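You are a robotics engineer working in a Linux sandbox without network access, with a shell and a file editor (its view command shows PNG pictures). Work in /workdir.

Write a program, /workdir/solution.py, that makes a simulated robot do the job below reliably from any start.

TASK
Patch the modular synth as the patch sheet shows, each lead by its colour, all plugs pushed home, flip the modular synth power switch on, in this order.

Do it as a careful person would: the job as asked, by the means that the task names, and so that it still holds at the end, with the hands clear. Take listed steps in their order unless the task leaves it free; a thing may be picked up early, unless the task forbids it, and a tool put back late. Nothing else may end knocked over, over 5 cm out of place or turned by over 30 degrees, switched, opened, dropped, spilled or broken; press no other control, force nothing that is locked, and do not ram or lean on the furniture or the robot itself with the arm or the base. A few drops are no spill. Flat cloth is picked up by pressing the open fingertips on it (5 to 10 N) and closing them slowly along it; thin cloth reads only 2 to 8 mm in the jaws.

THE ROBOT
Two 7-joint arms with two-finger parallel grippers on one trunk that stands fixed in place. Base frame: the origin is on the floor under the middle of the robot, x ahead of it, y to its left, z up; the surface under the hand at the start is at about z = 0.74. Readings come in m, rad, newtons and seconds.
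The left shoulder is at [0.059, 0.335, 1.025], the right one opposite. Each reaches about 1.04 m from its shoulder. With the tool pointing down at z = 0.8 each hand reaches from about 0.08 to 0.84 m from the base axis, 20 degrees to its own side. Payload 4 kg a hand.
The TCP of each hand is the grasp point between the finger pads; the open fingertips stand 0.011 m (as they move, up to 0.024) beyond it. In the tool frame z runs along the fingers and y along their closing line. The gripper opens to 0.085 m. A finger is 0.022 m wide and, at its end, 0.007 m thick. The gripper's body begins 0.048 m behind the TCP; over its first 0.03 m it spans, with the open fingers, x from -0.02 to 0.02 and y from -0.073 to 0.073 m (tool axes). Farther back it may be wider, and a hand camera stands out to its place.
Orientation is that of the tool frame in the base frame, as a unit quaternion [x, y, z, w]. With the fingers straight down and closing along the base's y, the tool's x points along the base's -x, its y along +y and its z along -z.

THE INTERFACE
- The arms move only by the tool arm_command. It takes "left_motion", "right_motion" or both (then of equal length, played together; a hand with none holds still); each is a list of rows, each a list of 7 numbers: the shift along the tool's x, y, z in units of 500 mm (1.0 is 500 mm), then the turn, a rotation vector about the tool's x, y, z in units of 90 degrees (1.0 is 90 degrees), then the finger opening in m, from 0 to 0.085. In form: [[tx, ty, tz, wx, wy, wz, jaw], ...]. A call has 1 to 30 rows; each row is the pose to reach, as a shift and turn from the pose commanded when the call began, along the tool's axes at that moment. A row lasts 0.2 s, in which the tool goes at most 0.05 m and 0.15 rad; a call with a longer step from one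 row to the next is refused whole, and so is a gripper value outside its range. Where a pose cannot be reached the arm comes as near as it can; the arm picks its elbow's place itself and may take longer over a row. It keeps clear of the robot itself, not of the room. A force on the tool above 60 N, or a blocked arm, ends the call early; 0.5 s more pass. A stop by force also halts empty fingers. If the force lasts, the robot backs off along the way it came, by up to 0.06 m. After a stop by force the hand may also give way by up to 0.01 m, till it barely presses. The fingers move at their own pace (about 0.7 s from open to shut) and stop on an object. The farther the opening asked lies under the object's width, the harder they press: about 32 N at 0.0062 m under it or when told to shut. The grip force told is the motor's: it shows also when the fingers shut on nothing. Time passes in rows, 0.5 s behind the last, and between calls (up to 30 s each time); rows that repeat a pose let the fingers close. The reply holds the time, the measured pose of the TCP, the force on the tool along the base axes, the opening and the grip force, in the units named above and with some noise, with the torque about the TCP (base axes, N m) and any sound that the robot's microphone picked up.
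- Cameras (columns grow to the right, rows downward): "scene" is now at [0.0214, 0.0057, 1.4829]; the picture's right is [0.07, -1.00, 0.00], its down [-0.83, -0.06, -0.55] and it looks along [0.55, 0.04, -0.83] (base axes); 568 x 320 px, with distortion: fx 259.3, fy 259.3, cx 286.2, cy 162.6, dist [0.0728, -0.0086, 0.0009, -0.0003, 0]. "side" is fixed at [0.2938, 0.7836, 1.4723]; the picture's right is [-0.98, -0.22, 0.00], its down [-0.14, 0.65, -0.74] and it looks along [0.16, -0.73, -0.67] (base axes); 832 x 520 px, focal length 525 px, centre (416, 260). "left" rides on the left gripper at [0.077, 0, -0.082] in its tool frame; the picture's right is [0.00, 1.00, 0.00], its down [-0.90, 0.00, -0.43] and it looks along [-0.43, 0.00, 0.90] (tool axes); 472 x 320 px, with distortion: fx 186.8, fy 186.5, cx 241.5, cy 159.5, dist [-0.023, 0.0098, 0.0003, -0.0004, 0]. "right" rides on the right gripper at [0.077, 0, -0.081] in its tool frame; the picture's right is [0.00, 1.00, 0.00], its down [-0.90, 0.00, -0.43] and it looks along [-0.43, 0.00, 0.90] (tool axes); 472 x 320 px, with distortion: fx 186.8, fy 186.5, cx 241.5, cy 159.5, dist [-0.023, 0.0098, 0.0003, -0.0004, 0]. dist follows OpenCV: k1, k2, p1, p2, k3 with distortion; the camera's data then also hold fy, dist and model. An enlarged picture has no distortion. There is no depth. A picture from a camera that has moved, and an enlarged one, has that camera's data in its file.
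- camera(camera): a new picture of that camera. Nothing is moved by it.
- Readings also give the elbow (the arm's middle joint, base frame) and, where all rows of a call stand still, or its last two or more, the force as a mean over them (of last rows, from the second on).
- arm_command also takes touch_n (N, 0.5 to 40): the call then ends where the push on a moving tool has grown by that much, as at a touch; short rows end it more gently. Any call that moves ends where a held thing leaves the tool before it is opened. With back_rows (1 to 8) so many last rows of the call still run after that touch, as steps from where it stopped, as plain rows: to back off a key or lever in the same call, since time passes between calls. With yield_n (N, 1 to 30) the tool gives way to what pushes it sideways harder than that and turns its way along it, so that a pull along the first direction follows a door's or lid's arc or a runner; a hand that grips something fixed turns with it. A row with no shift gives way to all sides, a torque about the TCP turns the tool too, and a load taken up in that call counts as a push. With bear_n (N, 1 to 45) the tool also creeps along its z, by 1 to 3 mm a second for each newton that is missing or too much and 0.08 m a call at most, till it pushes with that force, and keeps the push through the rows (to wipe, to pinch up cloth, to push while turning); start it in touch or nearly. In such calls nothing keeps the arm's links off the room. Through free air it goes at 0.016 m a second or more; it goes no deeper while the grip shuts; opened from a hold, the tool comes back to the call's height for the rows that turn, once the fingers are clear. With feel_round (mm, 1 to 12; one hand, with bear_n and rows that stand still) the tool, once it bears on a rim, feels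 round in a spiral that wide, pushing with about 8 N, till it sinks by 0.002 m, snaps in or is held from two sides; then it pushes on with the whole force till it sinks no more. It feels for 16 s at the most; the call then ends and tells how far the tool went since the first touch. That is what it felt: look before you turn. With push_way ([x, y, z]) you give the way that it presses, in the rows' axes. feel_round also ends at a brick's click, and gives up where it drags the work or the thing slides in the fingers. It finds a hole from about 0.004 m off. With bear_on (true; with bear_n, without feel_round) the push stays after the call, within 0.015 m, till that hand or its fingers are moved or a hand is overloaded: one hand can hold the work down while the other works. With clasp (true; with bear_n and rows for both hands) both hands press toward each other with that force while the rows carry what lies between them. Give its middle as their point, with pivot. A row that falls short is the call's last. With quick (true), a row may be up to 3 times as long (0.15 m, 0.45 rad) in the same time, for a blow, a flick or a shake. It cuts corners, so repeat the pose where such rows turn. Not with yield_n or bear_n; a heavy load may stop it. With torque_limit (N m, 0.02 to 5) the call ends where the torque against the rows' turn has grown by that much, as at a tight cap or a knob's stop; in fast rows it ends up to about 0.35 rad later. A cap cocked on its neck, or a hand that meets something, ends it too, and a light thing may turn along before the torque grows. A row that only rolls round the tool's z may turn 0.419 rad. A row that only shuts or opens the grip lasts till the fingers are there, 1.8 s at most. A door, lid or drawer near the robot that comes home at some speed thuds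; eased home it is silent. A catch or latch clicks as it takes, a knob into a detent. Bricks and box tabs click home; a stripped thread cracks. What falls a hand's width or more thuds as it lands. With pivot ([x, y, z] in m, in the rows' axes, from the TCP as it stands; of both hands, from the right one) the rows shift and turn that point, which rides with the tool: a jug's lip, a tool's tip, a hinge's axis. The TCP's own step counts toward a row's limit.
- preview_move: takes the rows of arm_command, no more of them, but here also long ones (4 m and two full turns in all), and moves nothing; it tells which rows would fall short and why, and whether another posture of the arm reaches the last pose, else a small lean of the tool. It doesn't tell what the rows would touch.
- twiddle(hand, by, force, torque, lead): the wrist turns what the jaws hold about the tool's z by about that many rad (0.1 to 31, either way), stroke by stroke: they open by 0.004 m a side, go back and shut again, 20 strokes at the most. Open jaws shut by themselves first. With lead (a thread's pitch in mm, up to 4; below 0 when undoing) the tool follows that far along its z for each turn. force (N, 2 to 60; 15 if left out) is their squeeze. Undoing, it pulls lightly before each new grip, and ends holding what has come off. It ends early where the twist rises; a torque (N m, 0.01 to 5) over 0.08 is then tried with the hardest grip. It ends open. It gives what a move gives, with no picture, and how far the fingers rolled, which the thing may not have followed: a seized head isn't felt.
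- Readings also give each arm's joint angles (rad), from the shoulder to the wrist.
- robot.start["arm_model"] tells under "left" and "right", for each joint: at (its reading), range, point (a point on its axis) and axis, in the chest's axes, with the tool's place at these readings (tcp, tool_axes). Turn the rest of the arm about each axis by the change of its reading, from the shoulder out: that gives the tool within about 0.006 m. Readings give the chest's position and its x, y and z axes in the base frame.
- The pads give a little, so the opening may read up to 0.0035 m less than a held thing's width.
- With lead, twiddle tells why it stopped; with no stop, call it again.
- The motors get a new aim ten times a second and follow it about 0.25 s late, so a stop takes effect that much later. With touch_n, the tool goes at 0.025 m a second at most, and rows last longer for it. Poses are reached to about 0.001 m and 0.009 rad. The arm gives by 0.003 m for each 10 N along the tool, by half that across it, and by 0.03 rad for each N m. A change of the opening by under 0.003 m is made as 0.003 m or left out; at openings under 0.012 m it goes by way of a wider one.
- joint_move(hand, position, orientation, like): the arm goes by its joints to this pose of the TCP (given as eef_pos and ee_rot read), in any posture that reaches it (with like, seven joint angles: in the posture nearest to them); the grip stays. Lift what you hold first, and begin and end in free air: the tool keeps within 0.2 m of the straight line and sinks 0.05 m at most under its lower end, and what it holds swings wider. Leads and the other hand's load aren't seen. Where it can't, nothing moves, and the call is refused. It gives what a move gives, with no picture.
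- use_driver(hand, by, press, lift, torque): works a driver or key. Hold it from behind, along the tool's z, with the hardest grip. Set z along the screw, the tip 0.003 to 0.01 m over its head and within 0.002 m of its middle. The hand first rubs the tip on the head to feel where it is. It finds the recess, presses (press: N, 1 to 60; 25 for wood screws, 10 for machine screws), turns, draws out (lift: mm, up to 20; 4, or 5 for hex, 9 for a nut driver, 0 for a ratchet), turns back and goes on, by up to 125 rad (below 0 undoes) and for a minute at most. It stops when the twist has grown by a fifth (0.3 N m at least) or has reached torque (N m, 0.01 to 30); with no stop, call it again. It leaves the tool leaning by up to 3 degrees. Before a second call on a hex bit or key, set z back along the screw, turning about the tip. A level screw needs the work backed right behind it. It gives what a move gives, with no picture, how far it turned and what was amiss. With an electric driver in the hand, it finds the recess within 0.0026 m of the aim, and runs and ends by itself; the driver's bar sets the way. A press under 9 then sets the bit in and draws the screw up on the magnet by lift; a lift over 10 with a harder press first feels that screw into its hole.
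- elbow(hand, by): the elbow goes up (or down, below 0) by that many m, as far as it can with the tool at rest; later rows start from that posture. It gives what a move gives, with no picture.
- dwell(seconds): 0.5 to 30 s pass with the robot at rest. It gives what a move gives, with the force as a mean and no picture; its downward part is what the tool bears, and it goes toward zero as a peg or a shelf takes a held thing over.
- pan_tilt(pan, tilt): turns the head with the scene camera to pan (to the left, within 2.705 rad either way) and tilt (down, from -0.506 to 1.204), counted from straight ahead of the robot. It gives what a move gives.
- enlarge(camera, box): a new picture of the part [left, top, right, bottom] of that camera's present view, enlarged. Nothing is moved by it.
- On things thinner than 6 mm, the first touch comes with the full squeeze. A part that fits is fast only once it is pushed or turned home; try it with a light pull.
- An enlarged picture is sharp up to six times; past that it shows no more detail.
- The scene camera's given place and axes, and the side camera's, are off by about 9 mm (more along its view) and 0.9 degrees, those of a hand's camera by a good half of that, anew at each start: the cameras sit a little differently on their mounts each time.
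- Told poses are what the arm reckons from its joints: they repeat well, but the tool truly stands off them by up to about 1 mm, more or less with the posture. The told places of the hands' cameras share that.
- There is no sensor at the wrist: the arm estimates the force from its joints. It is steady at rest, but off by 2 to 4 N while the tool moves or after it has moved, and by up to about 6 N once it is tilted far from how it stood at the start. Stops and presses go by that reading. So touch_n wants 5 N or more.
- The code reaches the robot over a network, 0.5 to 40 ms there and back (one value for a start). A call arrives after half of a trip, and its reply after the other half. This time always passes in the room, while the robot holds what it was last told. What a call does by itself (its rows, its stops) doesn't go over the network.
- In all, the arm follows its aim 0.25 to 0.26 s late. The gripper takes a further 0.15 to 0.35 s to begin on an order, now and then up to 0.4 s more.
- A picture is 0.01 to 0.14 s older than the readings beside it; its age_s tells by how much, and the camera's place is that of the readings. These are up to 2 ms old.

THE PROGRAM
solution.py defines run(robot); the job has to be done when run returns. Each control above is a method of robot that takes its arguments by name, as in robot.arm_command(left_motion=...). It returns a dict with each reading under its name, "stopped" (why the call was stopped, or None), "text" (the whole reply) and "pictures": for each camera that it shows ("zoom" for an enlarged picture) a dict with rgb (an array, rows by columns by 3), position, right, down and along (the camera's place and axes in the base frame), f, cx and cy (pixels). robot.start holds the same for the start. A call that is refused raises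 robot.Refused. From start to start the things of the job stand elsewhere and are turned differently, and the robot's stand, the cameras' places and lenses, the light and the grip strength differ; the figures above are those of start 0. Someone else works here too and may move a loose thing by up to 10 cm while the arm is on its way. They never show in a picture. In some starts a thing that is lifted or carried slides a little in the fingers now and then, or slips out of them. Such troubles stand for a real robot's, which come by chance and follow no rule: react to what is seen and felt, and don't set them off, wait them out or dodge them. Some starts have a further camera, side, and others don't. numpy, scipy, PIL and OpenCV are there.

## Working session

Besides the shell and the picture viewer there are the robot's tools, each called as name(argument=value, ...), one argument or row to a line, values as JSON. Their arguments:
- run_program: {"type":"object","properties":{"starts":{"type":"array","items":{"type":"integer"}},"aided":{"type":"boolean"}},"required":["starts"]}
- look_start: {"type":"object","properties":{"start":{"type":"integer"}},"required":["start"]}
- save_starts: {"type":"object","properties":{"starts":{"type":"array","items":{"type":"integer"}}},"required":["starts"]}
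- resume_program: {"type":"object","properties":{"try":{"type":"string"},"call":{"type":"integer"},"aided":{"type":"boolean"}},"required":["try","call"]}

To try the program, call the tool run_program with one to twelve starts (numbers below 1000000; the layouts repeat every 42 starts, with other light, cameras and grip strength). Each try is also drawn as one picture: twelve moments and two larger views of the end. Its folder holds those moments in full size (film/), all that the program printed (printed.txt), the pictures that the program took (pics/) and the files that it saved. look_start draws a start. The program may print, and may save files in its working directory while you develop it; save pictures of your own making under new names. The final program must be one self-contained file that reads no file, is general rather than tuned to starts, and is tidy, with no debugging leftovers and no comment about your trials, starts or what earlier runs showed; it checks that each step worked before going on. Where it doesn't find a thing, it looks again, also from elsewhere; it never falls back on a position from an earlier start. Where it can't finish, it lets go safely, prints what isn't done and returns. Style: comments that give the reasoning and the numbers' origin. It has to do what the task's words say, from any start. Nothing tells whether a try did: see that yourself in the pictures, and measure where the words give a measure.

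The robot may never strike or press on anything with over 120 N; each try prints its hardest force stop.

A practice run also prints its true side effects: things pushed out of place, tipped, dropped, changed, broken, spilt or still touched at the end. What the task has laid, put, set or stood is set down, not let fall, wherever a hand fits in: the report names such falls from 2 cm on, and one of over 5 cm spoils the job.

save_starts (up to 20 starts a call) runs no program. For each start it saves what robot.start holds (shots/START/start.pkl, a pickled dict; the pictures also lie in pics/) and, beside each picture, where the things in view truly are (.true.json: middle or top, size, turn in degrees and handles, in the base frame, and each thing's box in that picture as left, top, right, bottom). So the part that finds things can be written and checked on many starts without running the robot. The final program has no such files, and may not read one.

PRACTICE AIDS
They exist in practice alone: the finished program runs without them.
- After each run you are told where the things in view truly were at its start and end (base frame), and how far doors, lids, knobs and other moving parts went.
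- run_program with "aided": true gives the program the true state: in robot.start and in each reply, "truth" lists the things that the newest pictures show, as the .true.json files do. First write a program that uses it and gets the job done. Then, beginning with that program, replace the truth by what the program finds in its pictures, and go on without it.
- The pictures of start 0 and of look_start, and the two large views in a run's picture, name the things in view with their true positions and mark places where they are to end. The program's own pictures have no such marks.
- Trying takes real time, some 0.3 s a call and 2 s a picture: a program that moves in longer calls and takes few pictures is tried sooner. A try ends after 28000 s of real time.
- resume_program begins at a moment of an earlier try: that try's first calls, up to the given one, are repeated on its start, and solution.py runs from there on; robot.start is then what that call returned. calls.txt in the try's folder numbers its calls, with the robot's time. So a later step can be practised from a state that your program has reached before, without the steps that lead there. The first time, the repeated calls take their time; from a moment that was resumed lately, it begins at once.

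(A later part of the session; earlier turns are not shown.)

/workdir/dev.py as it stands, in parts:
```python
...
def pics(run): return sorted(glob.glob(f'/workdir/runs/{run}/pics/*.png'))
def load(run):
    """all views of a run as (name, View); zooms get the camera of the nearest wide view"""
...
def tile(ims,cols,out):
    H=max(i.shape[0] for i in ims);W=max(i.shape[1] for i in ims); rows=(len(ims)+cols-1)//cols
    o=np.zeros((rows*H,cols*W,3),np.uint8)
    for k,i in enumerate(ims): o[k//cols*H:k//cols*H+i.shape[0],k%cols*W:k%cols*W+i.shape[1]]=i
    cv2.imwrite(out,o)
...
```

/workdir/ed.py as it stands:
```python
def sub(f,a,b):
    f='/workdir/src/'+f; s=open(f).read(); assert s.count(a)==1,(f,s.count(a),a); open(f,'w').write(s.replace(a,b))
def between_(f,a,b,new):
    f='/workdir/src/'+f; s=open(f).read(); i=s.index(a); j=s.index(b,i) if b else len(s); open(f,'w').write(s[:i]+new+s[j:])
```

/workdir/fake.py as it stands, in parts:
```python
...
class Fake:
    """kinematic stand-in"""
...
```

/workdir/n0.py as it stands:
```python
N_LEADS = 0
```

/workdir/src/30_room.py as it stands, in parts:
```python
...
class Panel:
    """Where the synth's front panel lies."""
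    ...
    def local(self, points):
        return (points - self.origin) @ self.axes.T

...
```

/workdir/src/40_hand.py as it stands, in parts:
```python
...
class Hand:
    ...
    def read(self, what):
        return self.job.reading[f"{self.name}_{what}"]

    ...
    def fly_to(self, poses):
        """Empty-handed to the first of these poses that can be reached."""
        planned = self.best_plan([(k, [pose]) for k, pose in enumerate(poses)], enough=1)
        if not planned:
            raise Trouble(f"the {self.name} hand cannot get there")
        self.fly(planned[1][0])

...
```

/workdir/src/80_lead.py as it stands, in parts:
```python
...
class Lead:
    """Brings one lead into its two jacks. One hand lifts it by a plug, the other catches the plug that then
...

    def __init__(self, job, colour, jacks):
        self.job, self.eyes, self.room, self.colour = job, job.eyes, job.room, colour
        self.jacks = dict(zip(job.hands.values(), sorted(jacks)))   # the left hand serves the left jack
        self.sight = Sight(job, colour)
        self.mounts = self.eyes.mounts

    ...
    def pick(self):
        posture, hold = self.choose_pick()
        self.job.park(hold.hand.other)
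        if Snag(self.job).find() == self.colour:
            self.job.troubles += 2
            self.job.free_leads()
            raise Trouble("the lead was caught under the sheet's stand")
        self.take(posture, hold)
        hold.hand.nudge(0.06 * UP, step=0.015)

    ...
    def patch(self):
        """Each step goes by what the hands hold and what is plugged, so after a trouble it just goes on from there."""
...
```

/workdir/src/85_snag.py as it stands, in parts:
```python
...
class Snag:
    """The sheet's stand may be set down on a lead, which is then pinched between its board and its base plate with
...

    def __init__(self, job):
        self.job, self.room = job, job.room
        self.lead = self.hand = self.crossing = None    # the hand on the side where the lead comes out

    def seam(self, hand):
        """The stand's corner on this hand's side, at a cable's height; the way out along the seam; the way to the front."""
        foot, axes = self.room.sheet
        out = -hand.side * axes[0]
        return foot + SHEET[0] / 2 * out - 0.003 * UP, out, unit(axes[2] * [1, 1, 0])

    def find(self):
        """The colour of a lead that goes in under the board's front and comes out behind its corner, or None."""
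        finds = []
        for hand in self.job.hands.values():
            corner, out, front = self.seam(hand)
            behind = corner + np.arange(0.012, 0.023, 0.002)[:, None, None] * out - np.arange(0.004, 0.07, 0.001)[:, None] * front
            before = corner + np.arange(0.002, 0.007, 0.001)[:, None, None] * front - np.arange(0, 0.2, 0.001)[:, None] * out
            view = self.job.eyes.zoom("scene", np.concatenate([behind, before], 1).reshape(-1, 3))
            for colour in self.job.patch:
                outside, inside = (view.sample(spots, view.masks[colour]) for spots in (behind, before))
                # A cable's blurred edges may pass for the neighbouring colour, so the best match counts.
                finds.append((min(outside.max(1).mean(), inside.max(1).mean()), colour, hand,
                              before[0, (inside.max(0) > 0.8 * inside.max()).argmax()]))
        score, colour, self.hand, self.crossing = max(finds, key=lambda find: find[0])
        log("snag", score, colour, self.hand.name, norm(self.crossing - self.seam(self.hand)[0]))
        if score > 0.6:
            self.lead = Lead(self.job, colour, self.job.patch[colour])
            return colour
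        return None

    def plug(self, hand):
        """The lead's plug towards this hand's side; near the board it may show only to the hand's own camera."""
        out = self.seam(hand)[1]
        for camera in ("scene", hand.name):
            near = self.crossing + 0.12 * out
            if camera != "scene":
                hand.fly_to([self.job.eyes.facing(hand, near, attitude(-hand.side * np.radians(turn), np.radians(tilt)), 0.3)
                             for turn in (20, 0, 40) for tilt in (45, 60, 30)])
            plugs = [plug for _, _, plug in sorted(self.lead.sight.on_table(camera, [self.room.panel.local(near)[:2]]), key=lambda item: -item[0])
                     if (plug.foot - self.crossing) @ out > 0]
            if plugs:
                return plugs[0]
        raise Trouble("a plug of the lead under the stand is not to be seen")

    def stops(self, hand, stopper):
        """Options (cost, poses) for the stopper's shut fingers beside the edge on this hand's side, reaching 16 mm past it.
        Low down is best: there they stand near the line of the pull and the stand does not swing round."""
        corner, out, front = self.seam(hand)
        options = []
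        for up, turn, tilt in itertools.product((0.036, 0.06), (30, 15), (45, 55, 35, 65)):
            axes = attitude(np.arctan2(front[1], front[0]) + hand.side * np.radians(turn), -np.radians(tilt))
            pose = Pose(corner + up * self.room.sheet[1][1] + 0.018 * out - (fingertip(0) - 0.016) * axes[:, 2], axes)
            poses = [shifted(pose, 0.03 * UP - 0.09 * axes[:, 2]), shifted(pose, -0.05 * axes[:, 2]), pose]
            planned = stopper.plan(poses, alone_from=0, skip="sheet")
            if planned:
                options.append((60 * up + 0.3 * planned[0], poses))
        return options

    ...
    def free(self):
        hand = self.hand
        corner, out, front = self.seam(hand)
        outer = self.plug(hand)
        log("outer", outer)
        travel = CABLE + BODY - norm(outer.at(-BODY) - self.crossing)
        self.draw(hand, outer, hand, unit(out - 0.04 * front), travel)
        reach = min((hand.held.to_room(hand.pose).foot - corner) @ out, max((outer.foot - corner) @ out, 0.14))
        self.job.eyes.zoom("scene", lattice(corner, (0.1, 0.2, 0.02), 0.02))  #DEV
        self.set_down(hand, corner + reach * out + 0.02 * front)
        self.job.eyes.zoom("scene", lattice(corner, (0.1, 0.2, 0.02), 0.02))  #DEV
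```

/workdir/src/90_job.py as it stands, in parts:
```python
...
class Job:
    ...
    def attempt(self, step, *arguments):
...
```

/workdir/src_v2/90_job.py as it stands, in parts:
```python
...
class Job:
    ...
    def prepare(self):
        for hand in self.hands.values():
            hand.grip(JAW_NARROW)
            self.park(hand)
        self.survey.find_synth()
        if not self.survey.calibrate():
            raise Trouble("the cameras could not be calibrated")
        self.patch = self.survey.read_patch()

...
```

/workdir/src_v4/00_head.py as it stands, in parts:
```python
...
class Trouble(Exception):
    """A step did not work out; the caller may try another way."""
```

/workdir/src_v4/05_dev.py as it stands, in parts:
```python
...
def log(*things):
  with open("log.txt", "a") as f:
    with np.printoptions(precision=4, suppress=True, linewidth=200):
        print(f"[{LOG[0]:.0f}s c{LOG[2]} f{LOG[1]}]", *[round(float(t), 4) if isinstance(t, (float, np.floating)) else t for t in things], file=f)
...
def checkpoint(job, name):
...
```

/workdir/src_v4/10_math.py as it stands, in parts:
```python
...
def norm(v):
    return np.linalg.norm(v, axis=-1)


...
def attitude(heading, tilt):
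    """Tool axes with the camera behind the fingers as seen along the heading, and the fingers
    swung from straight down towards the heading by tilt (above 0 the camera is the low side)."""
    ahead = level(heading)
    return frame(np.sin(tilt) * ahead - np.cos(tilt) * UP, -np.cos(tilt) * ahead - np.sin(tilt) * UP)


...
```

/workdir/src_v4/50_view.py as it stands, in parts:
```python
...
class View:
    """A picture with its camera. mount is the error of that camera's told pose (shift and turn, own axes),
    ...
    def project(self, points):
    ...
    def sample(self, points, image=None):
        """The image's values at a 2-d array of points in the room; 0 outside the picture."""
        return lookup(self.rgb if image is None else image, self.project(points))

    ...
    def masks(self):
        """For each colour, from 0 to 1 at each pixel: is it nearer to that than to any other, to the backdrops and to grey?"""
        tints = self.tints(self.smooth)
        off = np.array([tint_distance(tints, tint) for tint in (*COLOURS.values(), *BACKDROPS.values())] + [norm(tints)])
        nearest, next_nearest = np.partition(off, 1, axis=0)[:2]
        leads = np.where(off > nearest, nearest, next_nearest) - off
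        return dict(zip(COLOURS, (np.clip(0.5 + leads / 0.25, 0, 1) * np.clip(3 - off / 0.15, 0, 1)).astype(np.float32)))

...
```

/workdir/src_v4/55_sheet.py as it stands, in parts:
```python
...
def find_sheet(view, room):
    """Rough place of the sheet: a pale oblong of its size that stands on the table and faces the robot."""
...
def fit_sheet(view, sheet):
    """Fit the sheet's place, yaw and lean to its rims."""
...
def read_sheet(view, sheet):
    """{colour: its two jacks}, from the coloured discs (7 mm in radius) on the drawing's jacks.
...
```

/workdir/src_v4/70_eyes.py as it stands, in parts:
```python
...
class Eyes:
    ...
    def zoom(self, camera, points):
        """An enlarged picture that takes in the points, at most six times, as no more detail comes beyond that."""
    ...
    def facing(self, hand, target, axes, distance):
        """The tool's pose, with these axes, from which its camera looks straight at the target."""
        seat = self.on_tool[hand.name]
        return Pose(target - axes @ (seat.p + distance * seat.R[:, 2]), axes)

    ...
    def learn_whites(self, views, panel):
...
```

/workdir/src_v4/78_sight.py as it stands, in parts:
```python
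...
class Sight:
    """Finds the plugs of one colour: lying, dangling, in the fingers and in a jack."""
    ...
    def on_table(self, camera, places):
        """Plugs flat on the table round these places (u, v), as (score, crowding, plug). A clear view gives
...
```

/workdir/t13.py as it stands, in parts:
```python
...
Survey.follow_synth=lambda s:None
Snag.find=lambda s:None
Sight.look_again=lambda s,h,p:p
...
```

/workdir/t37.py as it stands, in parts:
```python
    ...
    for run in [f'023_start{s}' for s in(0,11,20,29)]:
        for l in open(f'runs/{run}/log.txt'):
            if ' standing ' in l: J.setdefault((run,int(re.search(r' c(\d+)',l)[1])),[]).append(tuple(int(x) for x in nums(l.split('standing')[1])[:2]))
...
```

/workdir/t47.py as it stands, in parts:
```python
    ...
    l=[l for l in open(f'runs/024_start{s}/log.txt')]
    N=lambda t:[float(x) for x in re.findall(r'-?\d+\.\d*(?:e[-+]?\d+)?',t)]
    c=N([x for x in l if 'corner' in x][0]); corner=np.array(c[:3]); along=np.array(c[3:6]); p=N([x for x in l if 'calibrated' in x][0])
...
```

run_program(
  starts=[3,8,35,38],
)

```text
start 3: the program crashed; ended at 79 s after 42 calls; force stops 0; side effects: none; picture: runs/034_start3/film.png
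truly, at the start (base frame, m): yellow patch lead middle [0.353, 0.203, 0.743]; yellow plug middle [0.353, 0.377, 0.746], turned -5.0 degrees; yellow plug middle [0.352, 0.029, 0.746], turned -5.0 degrees; blue patch lead middle [0.384, -0.346, 0.743]; blue plug middle [0.357, -0.174, 0.746], turned 5.0 degrees; blue plug middle [0.411, -0.518, 0.746], turned 5.0 degrees; green patch lead middle [0.398, 0.181, 0.743]; green plug middle [0.414, 0.354, 0.746], turned -10.0 degrees; green plug middle [0.381, 0.008, 0.746], turned -9.0 degrees; red patch lead middle [0.375, -0.2, 0.743]; red plug middle [0.331, -0.032, 0.746], turned 10.0 degrees; red plug middle [0.419, -0.369, 0.746], turned 11.0 degrees; purple patch lead middle [0.678, 0.194, 0.743]; purple plug middle [0.736, 0.358, 0.746], turned -23.0 degrees; purple plug middle [0.621, 0.03, 0.746], turned -24.0 degrees; orange patch lead middle [0.609, -0.261, 0.743]
truly, at the end (base frame, m): yellow patch lead middle [0.353, 0.203, 0.743]; yellow plug middle [0.353, 0.377, 0.746], turned -5.0 degrees; yellow plug middle [0.352, 0.029, 0.746], turned -5.0 degrees; blue patch lead middle [0.384, -0.346, 0.743]; blue plug middle [0.357, -0.174, 0.746], turned 5.0 degrees; blue plug middle [0.411, -0.518, 0.746], turned 5.0 degrees; green patch lead middle [0.398, 0.181, 0.743]; green plug middle [0.414, 0.354, 0.746], turned -10.0 degrees; green plug middle [0.381, 0.008, 0.746], turned -9.0 degrees; red patch lead middle [0.375, -0.2, 0.743]; red plug middle [0.331, -0.032, 0.746], turned 10.0 degrees; red plug middle [0.419, -0.369, 0.746], turned 11.0 degrees; purple patch lead middle [0.678, 0.194, 0.743]; purple plug middle [0.736, 0.358, 0.746], turned -23.0 degrees; purple plug middle [0.621, 0.03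, 0.746], turned -24.0 degrees; orange patch lead middle [0.609, -0.261, 0.743]
Traceback (most recent call last):
  File "solution.py", line 2301, in run
    job.work()
    ~~~~~~~~^^
  File "solution.py", line 2280, in work
    self.attempt(self.free_leads)
    ~~~~~~~~~~~~^^^^^^^^^^^^^^^^^
  File "solution.py", line 2164, in attempt
    step(*arguments)
    ~~~~^^^^^^^^^^^^
  File "solution.py", line 2226, in free_leads
    if not snag.find():
           ~~~~~~~~~^^
  File "solution.py", line 1997, in find
    view = self.job.eyes.zoom("scene", np.concatenate([behind, before], 1).reshape(-1, 3))
                                       ~~~~~~~~~~~~~~^^^^^^^^^^^^^^^^^^^^^
ValueError: all the input array dimensions except for the concatenation axis must match exactly, but along dimension 0, the array at index 0 has size 6 and the array at index 1 has size 5

start 8: the program crashed; ended at 78 s after 42 calls; force stops 0; side effects: none; picture: runs/034_start8/film.png
truly, at the start (base frame, m): yellow patch lead middle [0.335, 0.236, 0.743]; yellow plug middle [0.344, 0.409, 0.746], turned -8.0 degrees; yellow plug middle [0.326, 0.062, 0.746], turned -8.0 degrees; blue patch lead middle [0.331, -0.187, 0.743]; blue plug middle [0.329, -0.013, 0.746], turned -4.0 degrees; blue plug middle [0.333, -0.361, 0.746], turned -3.0 degrees; green patch lead middle [0.377, 0.213, 0.743]; green plug middle [0.391, 0.386, 0.746], turned -9.0 degrees; green plug middle [0.363, 0.039, 0.746], turned -8.0 degrees; red patch lead middle [0.389, -0.222, 0.743]; red plug middle [0.381, -0.048, 0.746], turned -1.0 degrees; red plug middle [0.398, -0.396, 0.746], turned -1.0 degrees; purple patch lead middle [0.631, 0.24, 0.743]; purple plug middle [0.625, 0.414,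 0.746], turned -1.0 degrees; purple plug middle [0.639, 0.066, 0.746], turned -2.0 degrees; orange patch lead middle [0.687, -0.224, 0.743]
truly, at the end (base frame, m): yellow patch lead middle [0.335, 0.236, 0.743]; yellow plug middle [0.344, 0.409, 0.746], turned -8.0 degrees; yellow plug middle [0.326, 0.062, 0.746], turned -8.0 degrees; blue patch lead middle [0.331, -0.187, 0.743]; blue plug middle [0.329, -0.013, 0.746], turned -4.0 degrees; blue plug middle [0.333, -0.361, 0.746], turned -3.0 degrees; green patch lead middle [0.377, 0.213, 0.743]; green plug middle [0.391, 0.386, 0.746], turned -9.0 degrees; green plug middle [0.363, 0.039, 0.746], turned -8.0 degrees; red patch lead middle [0.389, -0.222, 0.743]; red plug middle [0.381, -0.048, 0.746], turned -1.0 degrees; red plug middle [0.398, -0.396, 0.746], turned -1.0 degrees; purple patch lead middle [0.631, 0.24, 0.743]; purple plug middle [0.625, 0.414, 0.746], turned -1.0 degrees; purple plug middle [0.639, 0.066, 0.746], turned -2.0 degrees; orange patch lead middle [0.687, -0.224, 0.743]
Traceback (most recent call last):
  File "solution.py", line 2301, in run
    job.work()
    ~~~~~~~~^^
  File "solution.py", line 2280, in work
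    self.attempt(self.free_leads)
    ~~~~~~~~~~~~^^^^^^^^^^^^^^^^^
  File "solution.py", line 2164, in attempt
    step(*arguments)
    ~~~~^^^^^^^^^^^^
  File "solution.py", line 2226, in free_leads
    if not snag.find():
           ~~~~~~~~~^^
  File "solution.py", line 1997, in find
    view = self.job.eyes.zoom("scene", np.concatenate([behind, before], 1).reshape(-1, 3))
                                       ~~~~~~~~~~~~~~^^^^^^^^^^^^^^^^^^^^^
ValueError: all the input array dimensions except for the concatenation axis must match exactly, but along dimension 0, the array at index 0 has size 6 and the array at index 1 has size 5

start 35: the program crashed; ended at 78 s after 42 calls; force stops 0; side effects: none; picture: runs/034_start35/film.png
truly, at the start (base frame, m): yellow patch lead middle [0.284, 0.281, 0.743]; yellow plug middle [0.291, 0.455, 0.746], turned -7.0 degrees; yellow plug middle [0.276, 0.108, 0.746], turned -7.0 degrees; blue patch lead middle [0.28, -0.193, 0.743]; blue plug middle [0.274, -0.019, 0.746], turned -2.0 degrees; blue plug middle [0.286, -0.367, 0.746], turned -2.0 degrees; green patch lead middle [0.324, 0.293, 0.743]; green plug middle [0.325, 0.467, 0.746], turned -5.0 degrees; green plug middle [0.323, 0.119, 0.746], turned -4.0 degrees; red patch lead middle [0.33, -0.135, 0.743]; red plug middle [0.325, 0.039, 0.746], turned -3.0 degrees; red plug middle [0.334, -0.309, 0.746], turned -2.0 degrees; purple patch lead middle [0.722, 0.251, 0.743]; purple plug middle [0.745, 0.424, 0.746], turned -11.0 degrees; purple plug middle [0.701, 0.078, 0.746], turned -11.0 degrees; orange patch lead middle [0.595, -0.166, 0.743]
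truly, at the end (base frame, m): yellow patch lead middle [0.284, 0.281, 0.743]; yellow plug middle [0.291, 0.455, 0.746], turned -7.0 degrees; yellow plug middle [0.276, 0.108, 0.746], turned -7.0 degrees; blue patch lead middle [0.28, -0.193, 0.743]; blue plug middle [0.274, -0.019, 0.746], turned -2.0 degrees; blue plug middle [0.286, -0.367, 0.746], turned -2.0 degrees; green patch lead middle [0.324, 0.293, 0.743]; green plug middle [0.325, 0.467, 0.746], turned -5.0 degrees; green plug middle [0.323, 0.119, 0.746], turned -4.0 degrees; red patch lead middle [0.33, -0.135, 0.743]; red plug middle [0.325, 0.039, 0.746], turned -3.0 degrees; red plug middle [0.334, -0.309, 0.746], turned -2.0 degrees; purple patch lead middle [0.722, 0.251, 0.743]; purple plug middle [0.745, 0.424, 0.746], turned -11.0 degrees; purple plug middle [0.701, 0.078, 0.746], turned -11.0 degrees; orange patch lead middle [0.595, -0.166, 0.743]
Traceback (most recent call last):
  File "solution.py", line 2301, in run
    job.work()
    ~~~~~~~~^^
  File "solution.py", line 2280, in work
    self.attempt(self.free_leads)
    ~~~~~~~~~~~~^^^^^^^^^^^^^^^^^
  File "solution.py", line 2164, in attempt
    step(*arguments)
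    ~~~~^^^^^^^^^^^^
  File "solution.py", line 2226, in free_leads
    if not snag.find():
           ~~~~~~~~~^^
  File "solution.py", line 1997, in find
    view = self.job.eyes.zoom("scene", np.concatenate([behind, before], 1).reshape(-1, 3))
                                       ~~~~~~~~~~~~~~^^^^^^^^^^^^^^^^^^^^^
ValueError: all the input array dimensions except for the concatenation axis must match exactly, but along dimension 0, the array at index 0 has size 6 and the array at index 1 has size 5

start 38: the program crashed; ended at 77 s after 42 calls; force stops 0; side effects: none; picture: runs/034_start38/film.png
truly, at the start (base frame, m): yellow patch lead middle [0.332, 0.301, 0.743]; yellow plug middle [0.368, 0.472, 0.746], turned -17.0 degrees; yellow plug middle [0.295, 0.131, 0.746], turned -17.0 degrees; blue patch lead middle [0.29, -0.216, 0.743]; blue plug middle [0.3, -0.042, 0.746], turned -8.0 degrees; blue plug middle [0.278, -0.39, 0.746], turned -8.0 degrees; green patch lead middle [0.292, 0.231, 0.743]; green plug middle [0.306, 0.404, 0.746], turned -9.0 degrees; green plug middle [0.278, 0.057, 0.746], turned -8.0 degrees; red patch lead middle [0.323, -0.102, 0.743]; red plug middle [0.329, 0.072, 0.746], turned -6.0 degrees; red plug middle [0.316, -0.276, 0.746], turned -6.0 degrees; purple patch lead middle [0.693, 0.206, 0.744]; purple plug middle [0.722, 0.376, 0.746], turned -14.0 degrees; purple plug middle [0.663, 0.034, 0.746], turned 170.0 degrees; orange patch lead middle [0.592, -0.126, 0.743]
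truly, at the end (base frame, m): yellow patch lead middle [0.332, 0.301, 0.743]; yellow plug middle [0.368, 0.472, 0.746], turned -17.0 degrees; yellow plug middle [0.295, 0.131, 0.746], turned -17.0 degrees; blue patch lead middle [0.29, -0.216, 0.743]; blue plug middle [0.3, -0.042, 0.746], turned -8.0 degrees; blue plug middle [0.278, -0.39, 0.746], turned -8.0 degrees; green patch lead middle [0.292, 0.231, 0.743]; green plug middle [0.306, 0.404, 0.746], turned -9.0 degrees; green plug middle [0.278, 0.057, 0.746], turned -8.0 degrees; red patch lead middle [0.323, -0.102, 0.743]; red plug middle [0.329, 0.072, 0.746], turned -6.0 degrees; red plug middle [0.316, -0.276, 0.746], turned -6.0 degrees; purple patch lead middle [0.693, 0.206, 0.744]; purple plug middle [0.722, 0.376, 0.746], turned -14.0 degrees; purple plug middle [0.663, 0.034, 0.746], turned 170.0 degrees; orange patch lead middle [0.592, -0.126, 0.743]
Traceback (most recent call last):
  File "solution.py", line 2301, in run
    job.work()
    ~~~~~~~~^^
  File "solution.py", line 2280, in work
    self.attempt(self.free_leads)
    ~~~~~~~~~~~~^^^^^^^^^^^^^^^^^
  File "solution.py", line 2164, in attempt
    step(*arguments)
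    ~~~~^^^^^^^^^^^^
  File "solution.py", line 2226, in free_leads
    if not snag.find():
           ~~~~~~~~~^^
  File "solution.py", line 1997, in find
    view = self.job.eyes.zoom("scene", np.concatenate([behind, before], 1).reshape(-1, 3))
                                       ~~~~~~~~~~~~~~^^^^^^^^^^^^^^^^^^^^^
ValueError: all the input array dimensions except for the concatenation axis must match exactly, but along dimension 0, the array at index 0 has size 6 and the array at index 1 has size 5
```

```bash
cd /workdir && export OMP_NUM_THREADS=1 && python - <<'EOF'
from ed import *
sub('85_snag.py','''            behind = corner + np.arange(0.012, 0.023, 0.002)[:, None, None] * out - np.arange(0.004, 0.07, 0.001)[:, None] * front
            before = corner + np.arange(0.002, 0.007, 0.001)[:, None, None] * front - np.arange(0, 0.2, 0.001)[:, None] * out
''','''            behind = corner + np.linspace(0.012, 0.022, 6)[:, None, None] * out - np.arange(0.004, 0.07, 0.001)[:, None] * front
            before = corner + np.linspace(0.002, 0.007, 6)[:, None, None] * front - np.arange(0, 0.2, 0.001)[:, None] * out
''')
sub('90_job.py','''          self.attempt(self.free_leads)
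''','''          checkpoint(self, "prepared")  #DEV
          self.attempt(self.free_leads)
''')
EOF
cat > t48.py <<'EOF'
from fake import *
import re
for s in (3,8,35,38):
    run=f'034_start{s}'; L=open(f'runs/{run}/log.txt').read()
    N=lambda t:[float(x) for x in re.findall(r'-?\d+\.\d*(?:e[-+]?\d+)?',t)]
    c=N([l for l in L.split('\n') if 'calibrated' in l][0]); print([l for l in L.split('\n') if 'sheet' in l])
    F=Fake(s); j=Job(F); j.room.panel=Panel(c[:3],c[3]); m=np.array(c[-6:])/1e3
    P=pics(run); look=View(lp([f for f in P if 'scene' in f][-1]),'scene',m); z=View(lp([f for f in P if 'zoom' in f][-1]),'scene',m)
    j.eyes.learn_whites([look],j.room.panel); z.white=np.array(j.eyes.whites['scene'],np.float32)
    j.room.sheet=fit_sheet(z,find_sheet(look,j.room)); j.patch=read_sheet(z,j.room.sheet); j.eyes.zoom=lambda *a:z
    print(Snag(j).find())
EOF
python t48.py; ./build.sh n0.py
```

```text
['[78s c42 f0] sheet [-0.0051 -0.0007  0.003 ] -0.0003']
[0s c0 f0] snag 0.9295 pink left 0.0371
pink
['[77s c42 f0] sheet [-0.0175  0.0069  0.0047] -0.0024']
[0s c0 f0] snag 0.9642 pink left 0.0201
pink
['[77s c42 f0] sheet [ 0.0018 -0.0038  0.0009] 0.0004']
[0s c0 f0] snag 0.9212 purple left 0.0022
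purple
['[77s c42 f0] sheet [-0.0004  0.0016 -0.0008] -0.0018']
[0s c0 f0] snag 0.8787 pink left 0.048
pink
```

```bash
cd /workdir && export OMP_NUM_THREADS=1 && cat > t49.py <<'EOF'
from fake import *
import re
ims=[]
for s in (35,38):
    run=f'034_start{s}'; L=open(f'runs/{run}/log.txt').read()
    N=lambda t:[float(x) for x in re.findall(r'-?\d+\.\d*(?:e[-+]?\d+)?',t)]
    c=N([l for l in L.split('\n') if 'calibrated' in l][0])
    F=Fake(s); j=Job(F); j.room.panel=Panel(c[:3],c[3]); m=np.array(c[-6:])/1e3
    P=pics(run); look=View(lp([f for f in P if 'scene' in f][-1]),'scene',m); z=View(lp([f for f in P if 'zoom' in f][-1]),'scene',m)
    j.eyes.learn_whites([look],j.room.panel); z.white=np.array(j.eyes.whites['scene'],np.float32); print(z.white)
    j.room.sheet=fit_sheet(z,find_sheet(look,j.room)); c=Snag(j).seam(j.hands['left'])[0]; x,y=z.project(c).astype(int)
    for im in (z.rgb[...,::-1],np.dstack([z.masks['purple'],z.masks['red']*0,z.masks['pink']])*255):
        ims.append(cv2.resize(np.ascontiguousarray(im[y-50:y+50,max(0,x-90):x+110]).astype(np.uint8),(800,400),interpolation=cv2.INTER_CUBIC))
tile(ims,2,'v/a.png')
EOF
python t49.py; python - <<'EOF'
import json,glob
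for s in (35,38):
  for t in json.load(open(glob.glob(f'/workdir/shots/{s}/pics/*scene.true.json')[0]))['things']:
    if t['name'].startswith(('pink','purple')): print(s,t['name'],t['centre'])
EOF
```

```text
[232. 247. 255.]
[254.  237.  233.5]
35 purple patch lead [0.722, 0.251, 0.743]
35 purple plug [0.745, 0.424, 0.746]
35 purple plug [0.701, 0.078, 0.746]
38 purple patch lead [0.693, 0.206, 0.744]
38 purple plug [0.722, 0.376, 0.746]
38 purple plug [0.663, 0.034, 0.746]
```

View /workdir/v/a.png

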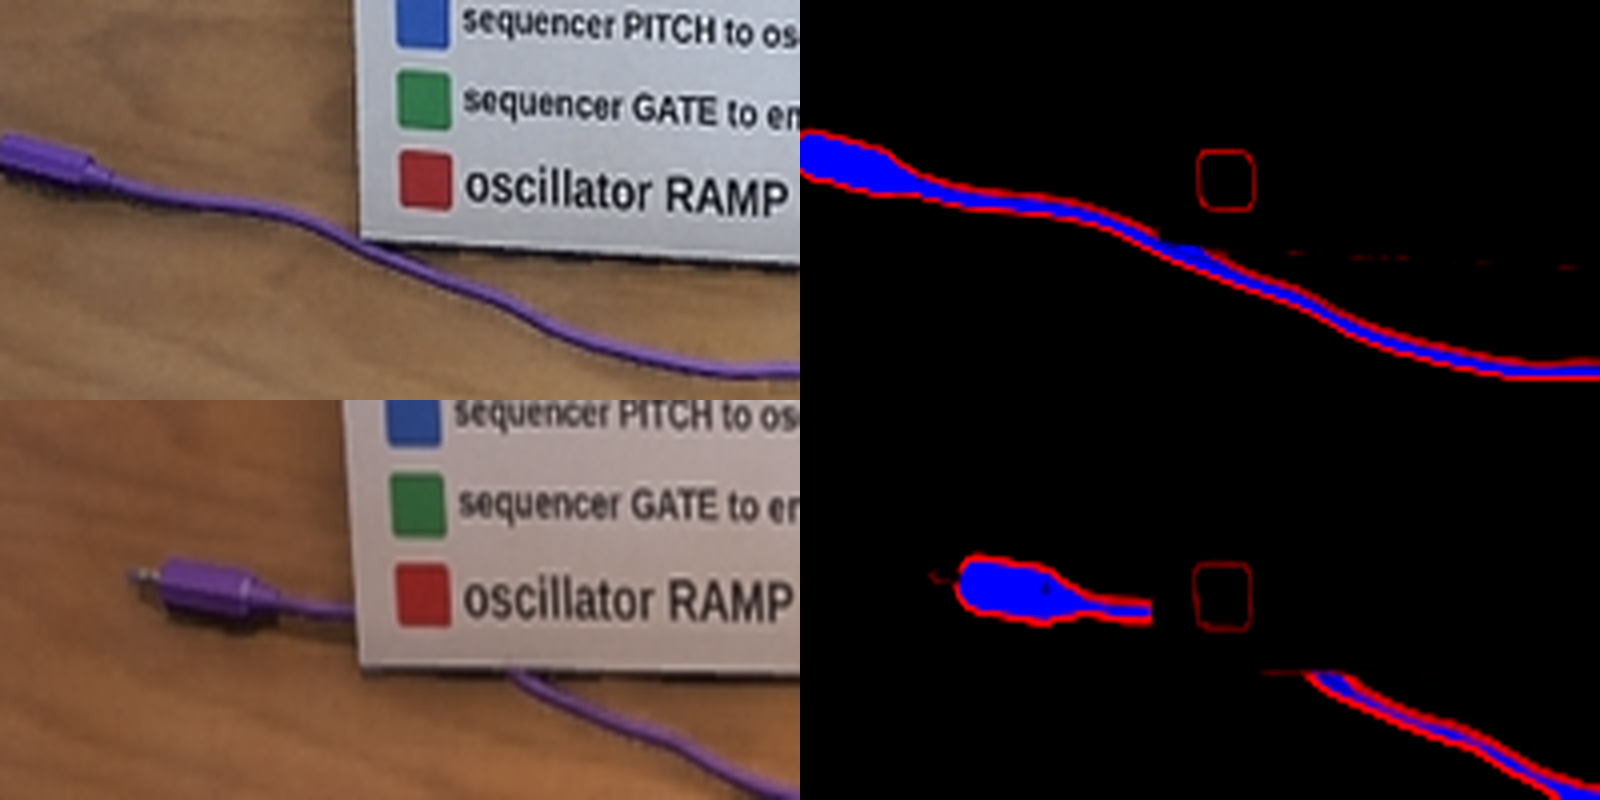

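```bash
cd /workdir && export OMP_NUM_THREADS=1 && python - <<'EOF'
from ed import *
between_('85_snag.py','    def __init__','    def seam','''    def __init__(self, job):
        self.job, self.room = job, job.room
        self.hand = self.crossing = self.lead = None    # the hand is the one on the side where the lead comes out
        self.colours = self.find()

''')
between_('85_snag.py','    def find(self)','    def stops','''    def find(self):
        """The colours that go in under the board's front and come out behind its corner. A thin cable's blurred
        edges pass for the neighbouring colour too; its plug will settle that."""
        for hand in self.job.hands.values():
            corner, out, front = self.seam(hand)
            behind = corner + np.linspace(0.012, 0.022, 6)[:, None, None] * out - np.arange(0.004, 0.07, 0.001)[:, None] * front
            before = corner + np.linspace(0.002, 0.007, 6)[:, None, None] * front - np.arange(0, 0.2, 0.001)[:, None] * out
            view = self.job.eyes.zoom("scene", np.concatenate([behind, before], 1).reshape(-1, 3))
            log("snag", {c: round(float(min(view.sample(spots, view.masks[c]).max(1).mean() for spots in (behind, before))), 2) for c in self.job.patch})
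            colours = [colour for colour in self.job.patch
                       if all(view.sample(spots, view.masks[colour]).max(1).mean() > 0.6 for spots in (behind, before))]
            if colours:
                inside = np.max([view.sample(before, view.masks[colour]) for colour in colours], (0, 1))
                self.hand, self.crossing = hand, before[0, (inside > 0.8 * inside.max()).argmax()]
                log("crossing", colours, norm(self.crossing - corner))
                return colours
        return []

    def outer_plug(self):
        """The plug behind the line of the seam; near the board it may show only to the hand's own camera."""
        hand, (corner, out, front) = self.hand, self.seam(self.hand)
        near = corner + 0.08 * out
        for camera in ("scene", hand.name):
            if camera != "scene":
                hand.fly_to([self.job.eyes.facing(hand, near, attitude(-hand.side * np.radians(turn), np.radians(tilt)), 0.3)
                             for turn in (20, 0, 40) for tilt in (45, 60, 30)])
            found = [(score, plug, colour) for colour in self.colours
                     for score, _, plug in Sight(self.job, colour).on_table(camera, [self.room.panel.local(near)[:2]])
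                     if (plug.foot - corner) @ out > 0 > (plug.foot - corner) @ front]
            if found:
                return max(found, key=lambda item: item[0])[1:]
        raise Trouble("the plug of the lead under the stand is not to be seen")

''')
sub('85_snag.py','''        outer = self.plug(hand)
        log("outer", outer)
''','''        outer, colour = self.outer_plug()
        self.lead = Lead(self.job, colour, self.job.patch[colour])
        log("outer", colour, outer)
''')
sub('90_job.py','if not snag.find():','if not snag.colours:')
sub('80_lead.py','if Snag(self.job).find() == self.colour:','if self.colour in Snag(self.job).colours:')
EOF
sed -i 's/Snag.find=lambda s:None/Snag.find=lambda s:[]/' t13.py; sed -i 's/^import re$/import re\nSnag.find=lambda s:[]/' t46.py
sed -i 's/    print(Snag(j).find())/    S=Snag(j); j.eyes.zoom=lambda *a:z; j.eyes.behind_arm=lambda *a:False; print(S.outer_plug())/' t48.py; python t48.py; ./build.sh n0.py
```

```text
['[78s c42 f0] sheet [-0.0051 -0.0007  0.003 ] -0.0003']
[0s c0 f0] snag {'yellow': 0.0, 'green': 0.0, 'blue': 0.0, 'red': 0.83, 'purple': 0.0, 'orange': 0.05, 'pink': 0.93}
[0s c0 f0] crossing ['red', 'pink'] 0.0361
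(Plug(foot=array([0.8689, 0.2699, 0.7451]), axis=array([ 0.3835,  0.9235, -0.    ])), 'pink')
['[77s c42 f0] sheet [-0.0175  0.0069  0.0047] -0.0024']
[0s c0 f0] snag {'yellow': 0.0, 'green': 0.0, 'blue': 0.0, 'red': 0.54, 'purple': 0.0, 'orange': 0.06, 'pink': 0.96}
[0s c0 f0] crossing ['pink'] 0.0201
(Plug(foot=array([0.7842, 0.2998, 0.7453]), axis=array([ 0.1655,  0.9862, -0.0003])), 'pink')
['[77s c42 f0] sheet [ 0.0018 -0.0038  0.0009] 0.0004']
[0s c0 f0] snag {'yellow': 0.0, 'green': 0.0, 'blue': 0.0, 'red': 0.0, 'purple': 0.92, 'orange': 0.0, 'pink': 0.73}
[0s c0 f0] crossing ['purple', 'pink'] 0.0022
(Plug(foot=array([0.7497, 0.4292, 0.7486]), axis=array([ 0.1451,  0.9894, -0.0003])), 'purple')
['[77s c42 f0] sheet [-0.0004  0.0016 -0.0008] -0.0018']
[0s c0 f0] snag {'yellow': 0.0, 'green': 0.0, 'blue': 0.0, 'red': 0.0, 'purple': 0.77, 'orange': 0.0, 'pink': 0.88}
[0s c0 f0] crossing ['purple', 'pink'] 0.048
(Plug(foot=array([0.7275, 0.382 , 0.7469]), axis=array([0.1175, 0.9931, 0.0001])), 'purple')
```

run_program(
  starts=[3,8,35,38],
)

```text
start 3: the program ran to its end; ended at 191 s after 128 calls; force stops 0; side effects: none; picture: runs/035_start3/film.png
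truly, at the start (base frame, m): yellow patch lead middle [0.353, 0.203, 0.743]; yellow plug middle [0.353, 0.377, 0.746], turned -5.0 degrees; yellow plug middle [0.352, 0.029, 0.746], turned -5.0 degrees; blue patch lead middle [0.384, -0.346, 0.743]; blue plug middle [0.357, -0.174, 0.746], turned 5.0 degrees; blue plug middle [0.411, -0.518, 0.746], turned 5.0 degrees; green patch lead middle [0.398, 0.181, 0.743]; green plug middle [0.414, 0.354, 0.746], turned -10.0 degrees; green plug middle [0.381, 0.008, 0.746], turned -9.0 degrees; red patch lead middle [0.375, -0.2, 0.743]; red plug middle [0.331, -0.032, 0.746], turned 10.0 degrees; red plug middle [0.419, -0.369, 0.746], turned 11.0 degrees; purple patch lead middle [0.678, 0.194, 0.743]; purple plug middle [0.736, 0.358, 0.746], turned -23.0 degrees; purple plug middle [0.621, 0.03, 0.746], turned -24.0 degrees; orange patch lead middle [0.609, -0.261, 0.743]
truly, at the end (base frame, m): yellow patch lead middle [0.353, 0.203, 0.743]; yellow plug middle [0.353, 0.377, 0.746], turned -5.0 degrees; yellow plug middle [0.352, 0.029, 0.746], turned -5.0 degrees; blue patch lead middle [0.384, -0.346, 0.743]; blue plug middle [0.357, -0.174, 0.746], turned 5.0 degrees; blue plug middle [0.411, -0.518, 0.746], turned 5.0 degrees; green patch lead middle [0.398, 0.181, 0.743]; green plug middle [0.414, 0.354, 0.746], turned -10.0 degrees; green plug middle [0.381, 0.008, 0.746], turned -9.0 degrees; red patch lead middle [0.375, -0.2, 0.743]; red plug middle [0.331, -0.032, 0.746], turned 10.0 degrees; red plug middle [0.419, -0.369, 0.746], turned 11.0 degrees; purple patch lead middle [0.678, 0.194, 0.743]; purple plug middle [0.736, 0.358, 0.746], turned -23.0 degrees; purple plug middle [0.621, 0.03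, 0.746], turned -24.0 degrees; orange patch lead middle [0.609, -0.261, 0.743]
Not done: the power is not seen to be on; leads still to be patched: none. Last trouble: the lead under the stand cannot be reached.

start 8: the program ran to its end; ended at 210 s after 142 calls; force stops 0; side effects: none; picture: runs/035_start8/film.png
truly, at the start (base frame, m): yellow patch lead middle [0.335, 0.236, 0.743]; yellow plug middle [0.344, 0.409, 0.746], turned -8.0 degrees; yellow plug middle [0.326, 0.062, 0.746], turned -8.0 degrees; blue patch lead middle [0.331, -0.187, 0.743]; blue plug middle [0.329, -0.013, 0.746], turned -4.0 degrees; blue plug middle [0.333, -0.361, 0.746], turned -3.0 degrees; green patch lead middle [0.377, 0.213, 0.743]; green plug middle [0.391, 0.386, 0.746], turned -9.0 degrees; green plug middle [0.363, 0.039, 0.746], turned -8.0 degrees; red patch lead middle [0.389, -0.222, 0.743]; red plug middle [0.381, -0.048, 0.746], turned -1.0 degrees; red plug middle [0.398, -0.396, 0.746], turned -1.0 degrees; purple patch lead middle [0.631, 0.24, 0.743]; purple plug middle [0.625, 0.414, 0.746], turned -1.0 degrees; purple plug middle [0.639, 0.066, 0.746], turned -2.0 degrees; orange patch lead middle [0.687, -0.224, 0.743]
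truly, at the end (base frame, m): yellow patch lead middle [0.335, 0.236, 0.743]; yellow plug middle [0.344, 0.409, 0.746], turned -8.0 degrees; yellow plug middle [0.326, 0.062, 0.746], turned -8.0 degrees; blue patch lead middle [0.331, -0.187, 0.743]; blue plug middle [0.329, -0.013, 0.746], turned -4.0 degrees; blue plug middle [0.333, -0.361, 0.746], turned -3.0 degrees; green patch lead middle [0.377, 0.213, 0.743]; green plug middle [0.391, 0.386, 0.746], turned -9.0 degrees; green plug middle [0.363, 0.039, 0.746], turned -8.0 degrees; red patch lead middle [0.389, -0.222, 0.743]; red plug middle [0.381, -0.048, 0.746], turned -1.0 degrees; red plug middle [0.398, -0.396, 0.746], turned -1.0 degrees; purple patch lead middle [0.631, 0.24, 0.743]; purple plug middle [0.625, 0.414, 0.746], turned -1.0 degrees; purple plug middle [0.639, 0.066, 0.746], turned -2.0 degrees; orange patch lead middle [0.687, -0.224, 0.743]
Not done: the power is not seen to be on; leads still to be patched: none. Last trouble: the plug of the lead under the stand is not to be seen.

start 35: the program ran to its end; ended at 145 s after 96 calls; force stops 0; side effects: none; picture: runs/035_start35/film.png
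truly, at the start (base frame, m): yellow patch lead middle [0.284, 0.281, 0.743]; yellow plug middle [0.291, 0.455, 0.746], turned -7.0 degrees; yellow plug middle [0.276, 0.108, 0.746], turned -7.0 degrees; blue patch lead middle [0.28, -0.193, 0.743]; blue plug middle [0.274, -0.019, 0.746], turned -2.0 degrees; blue plug middle [0.286, -0.367, 0.746], turned -2.0 degrees; green patch lead middle [0.324, 0.293, 0.743]; green plug middle [0.325, 0.467, 0.746], turned -5.0 degrees; green plug middle [0.323, 0.119, 0.746], turned -4.0 degrees; red patch lead middle [0.33, -0.135, 0.743]; red plug middle [0.325, 0.039, 0.746], turned -3.0 degrees; red plug middle [0.334, -0.309, 0.746], turned -2.0 degrees; purple patch lead middle [0.722, 0.251, 0.743]; purple plug middle [0.745, 0.424, 0.746], turned -11.0 degrees; purple plug middle [0.701, 0.078, 0.746], turned -11.0 degrees; orange patch lead middle [0.595, -0.166, 0.743]
truly, at the end (base frame, m): yellow patch lead middle [0.284, 0.281, 0.743]; yellow plug middle [0.291, 0.455, 0.746], turned -7.0 degrees; yellow plug middle [0.276, 0.108, 0.746], turned -7.0 degrees; blue patch lead middle [0.28, -0.193, 0.743]; blue plug middle [0.274, -0.019, 0.746], turned -2.0 degrees; blue plug middle [0.286, -0.367, 0.746], turned -2.0 degrees; green patch lead middle [0.324, 0.293, 0.743]; green plug middle [0.325, 0.467, 0.746], turned -5.0 degrees; green plug middle [0.323, 0.119, 0.746], turned -4.0 degrees; red patch lead middle [0.33, -0.135, 0.743]; red plug middle [0.325, 0.039, 0.746], turned -3.0 degrees; red plug middle [0.334, -0.309, 0.746], turned -2.0 degrees; purple patch lead middle [0.709, 0.267, 0.743]; purple plug middle [0.703, 0.44, 0.746], turned 3.0 degrees; purple plug middle [0.708, 0.092,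 0.746], turned -3.0 degrees; orange patch lead middle [0.595, -0.166, 0.743]
Not done: the power is not seen to be on; leads still to be patched: none. Last trouble: None.

start 38: the program ran to its end; ended at 202 s after 136 calls; force stops 0; side effects: none; picture: runs/035_start38/film.png
truly, at the start (base frame, m): yellow patch lead middle [0.332, 0.301, 0.743]; yellow plug middle [0.368, 0.472, 0.746], turned -17.0 degrees; yellow plug middle [0.295, 0.131, 0.746], turned -17.0 degrees; blue patch lead middle [0.29, -0.216, 0.743]; blue plug middle [0.3, -0.042, 0.746], turned -8.0 degrees; blue plug middle [0.278, -0.39, 0.746], turned -8.0 degrees; green patch lead middle [0.292, 0.231, 0.743]; green plug middle [0.306, 0.404, 0.746], turned -9.0 degrees; green plug middle [0.278, 0.057, 0.746], turned -8.0 degrees; red patch lead middle [0.323, -0.102, 0.743]; red plug middle [0.329, 0.072, 0.746], turned -6.0 degrees; red plug middle [0.316, -0.276, 0.746], turned -6.0 degrees; purple patch lead middle [0.693, 0.206, 0.744]; purple plug middle [0.722, 0.376, 0.746], turned -14.0 degrees; purple plug middle [0.663, 0.034, 0.746], turned 170.0 degrees; orange patch lead middle [0.592, -0.126, 0.743]
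truly, at the end (base frame, m): yellow patch lead middle [0.332, 0.301, 0.743]; yellow plug middle [0.368, 0.472, 0.746], turned -17.0 degrees; yellow plug middle [0.295, 0.131, 0.746], turned -17.0 degrees; blue patch lead middle [0.29, -0.216, 0.743]; blue plug middle [0.3, -0.042, 0.746], turned -8.0 degrees; blue plug middle [0.278, -0.39, 0.746], turned -8.0 degrees; green patch lead middle [0.292, 0.231, 0.743]; green plug middle [0.306, 0.404, 0.746], turned -9.0 degrees; green plug middle [0.278, 0.057, 0.746], turned -8.0 degrees; red patch lead middle [0.323, -0.102, 0.743]; red plug middle [0.329, 0.072, 0.746], turned -6.0 degrees; red plug middle [0.316, -0.276, 0.746], turned -6.0 degrees; purple patch lead middle [0.681, 0.281, 0.744]; purple plug middle [0.675, 0.445, 0.746], turned 16.0 degrees; purple plug middle [0.662, 0.11, 0.746], turned 178.0 degrees; orange patch lead middle [0.592, -0.126, 0.743]
Not done: the power is not seen to be on; leads still to be patched: none. Last trouble: the plug of the lead under the stand is not to be seen.
```

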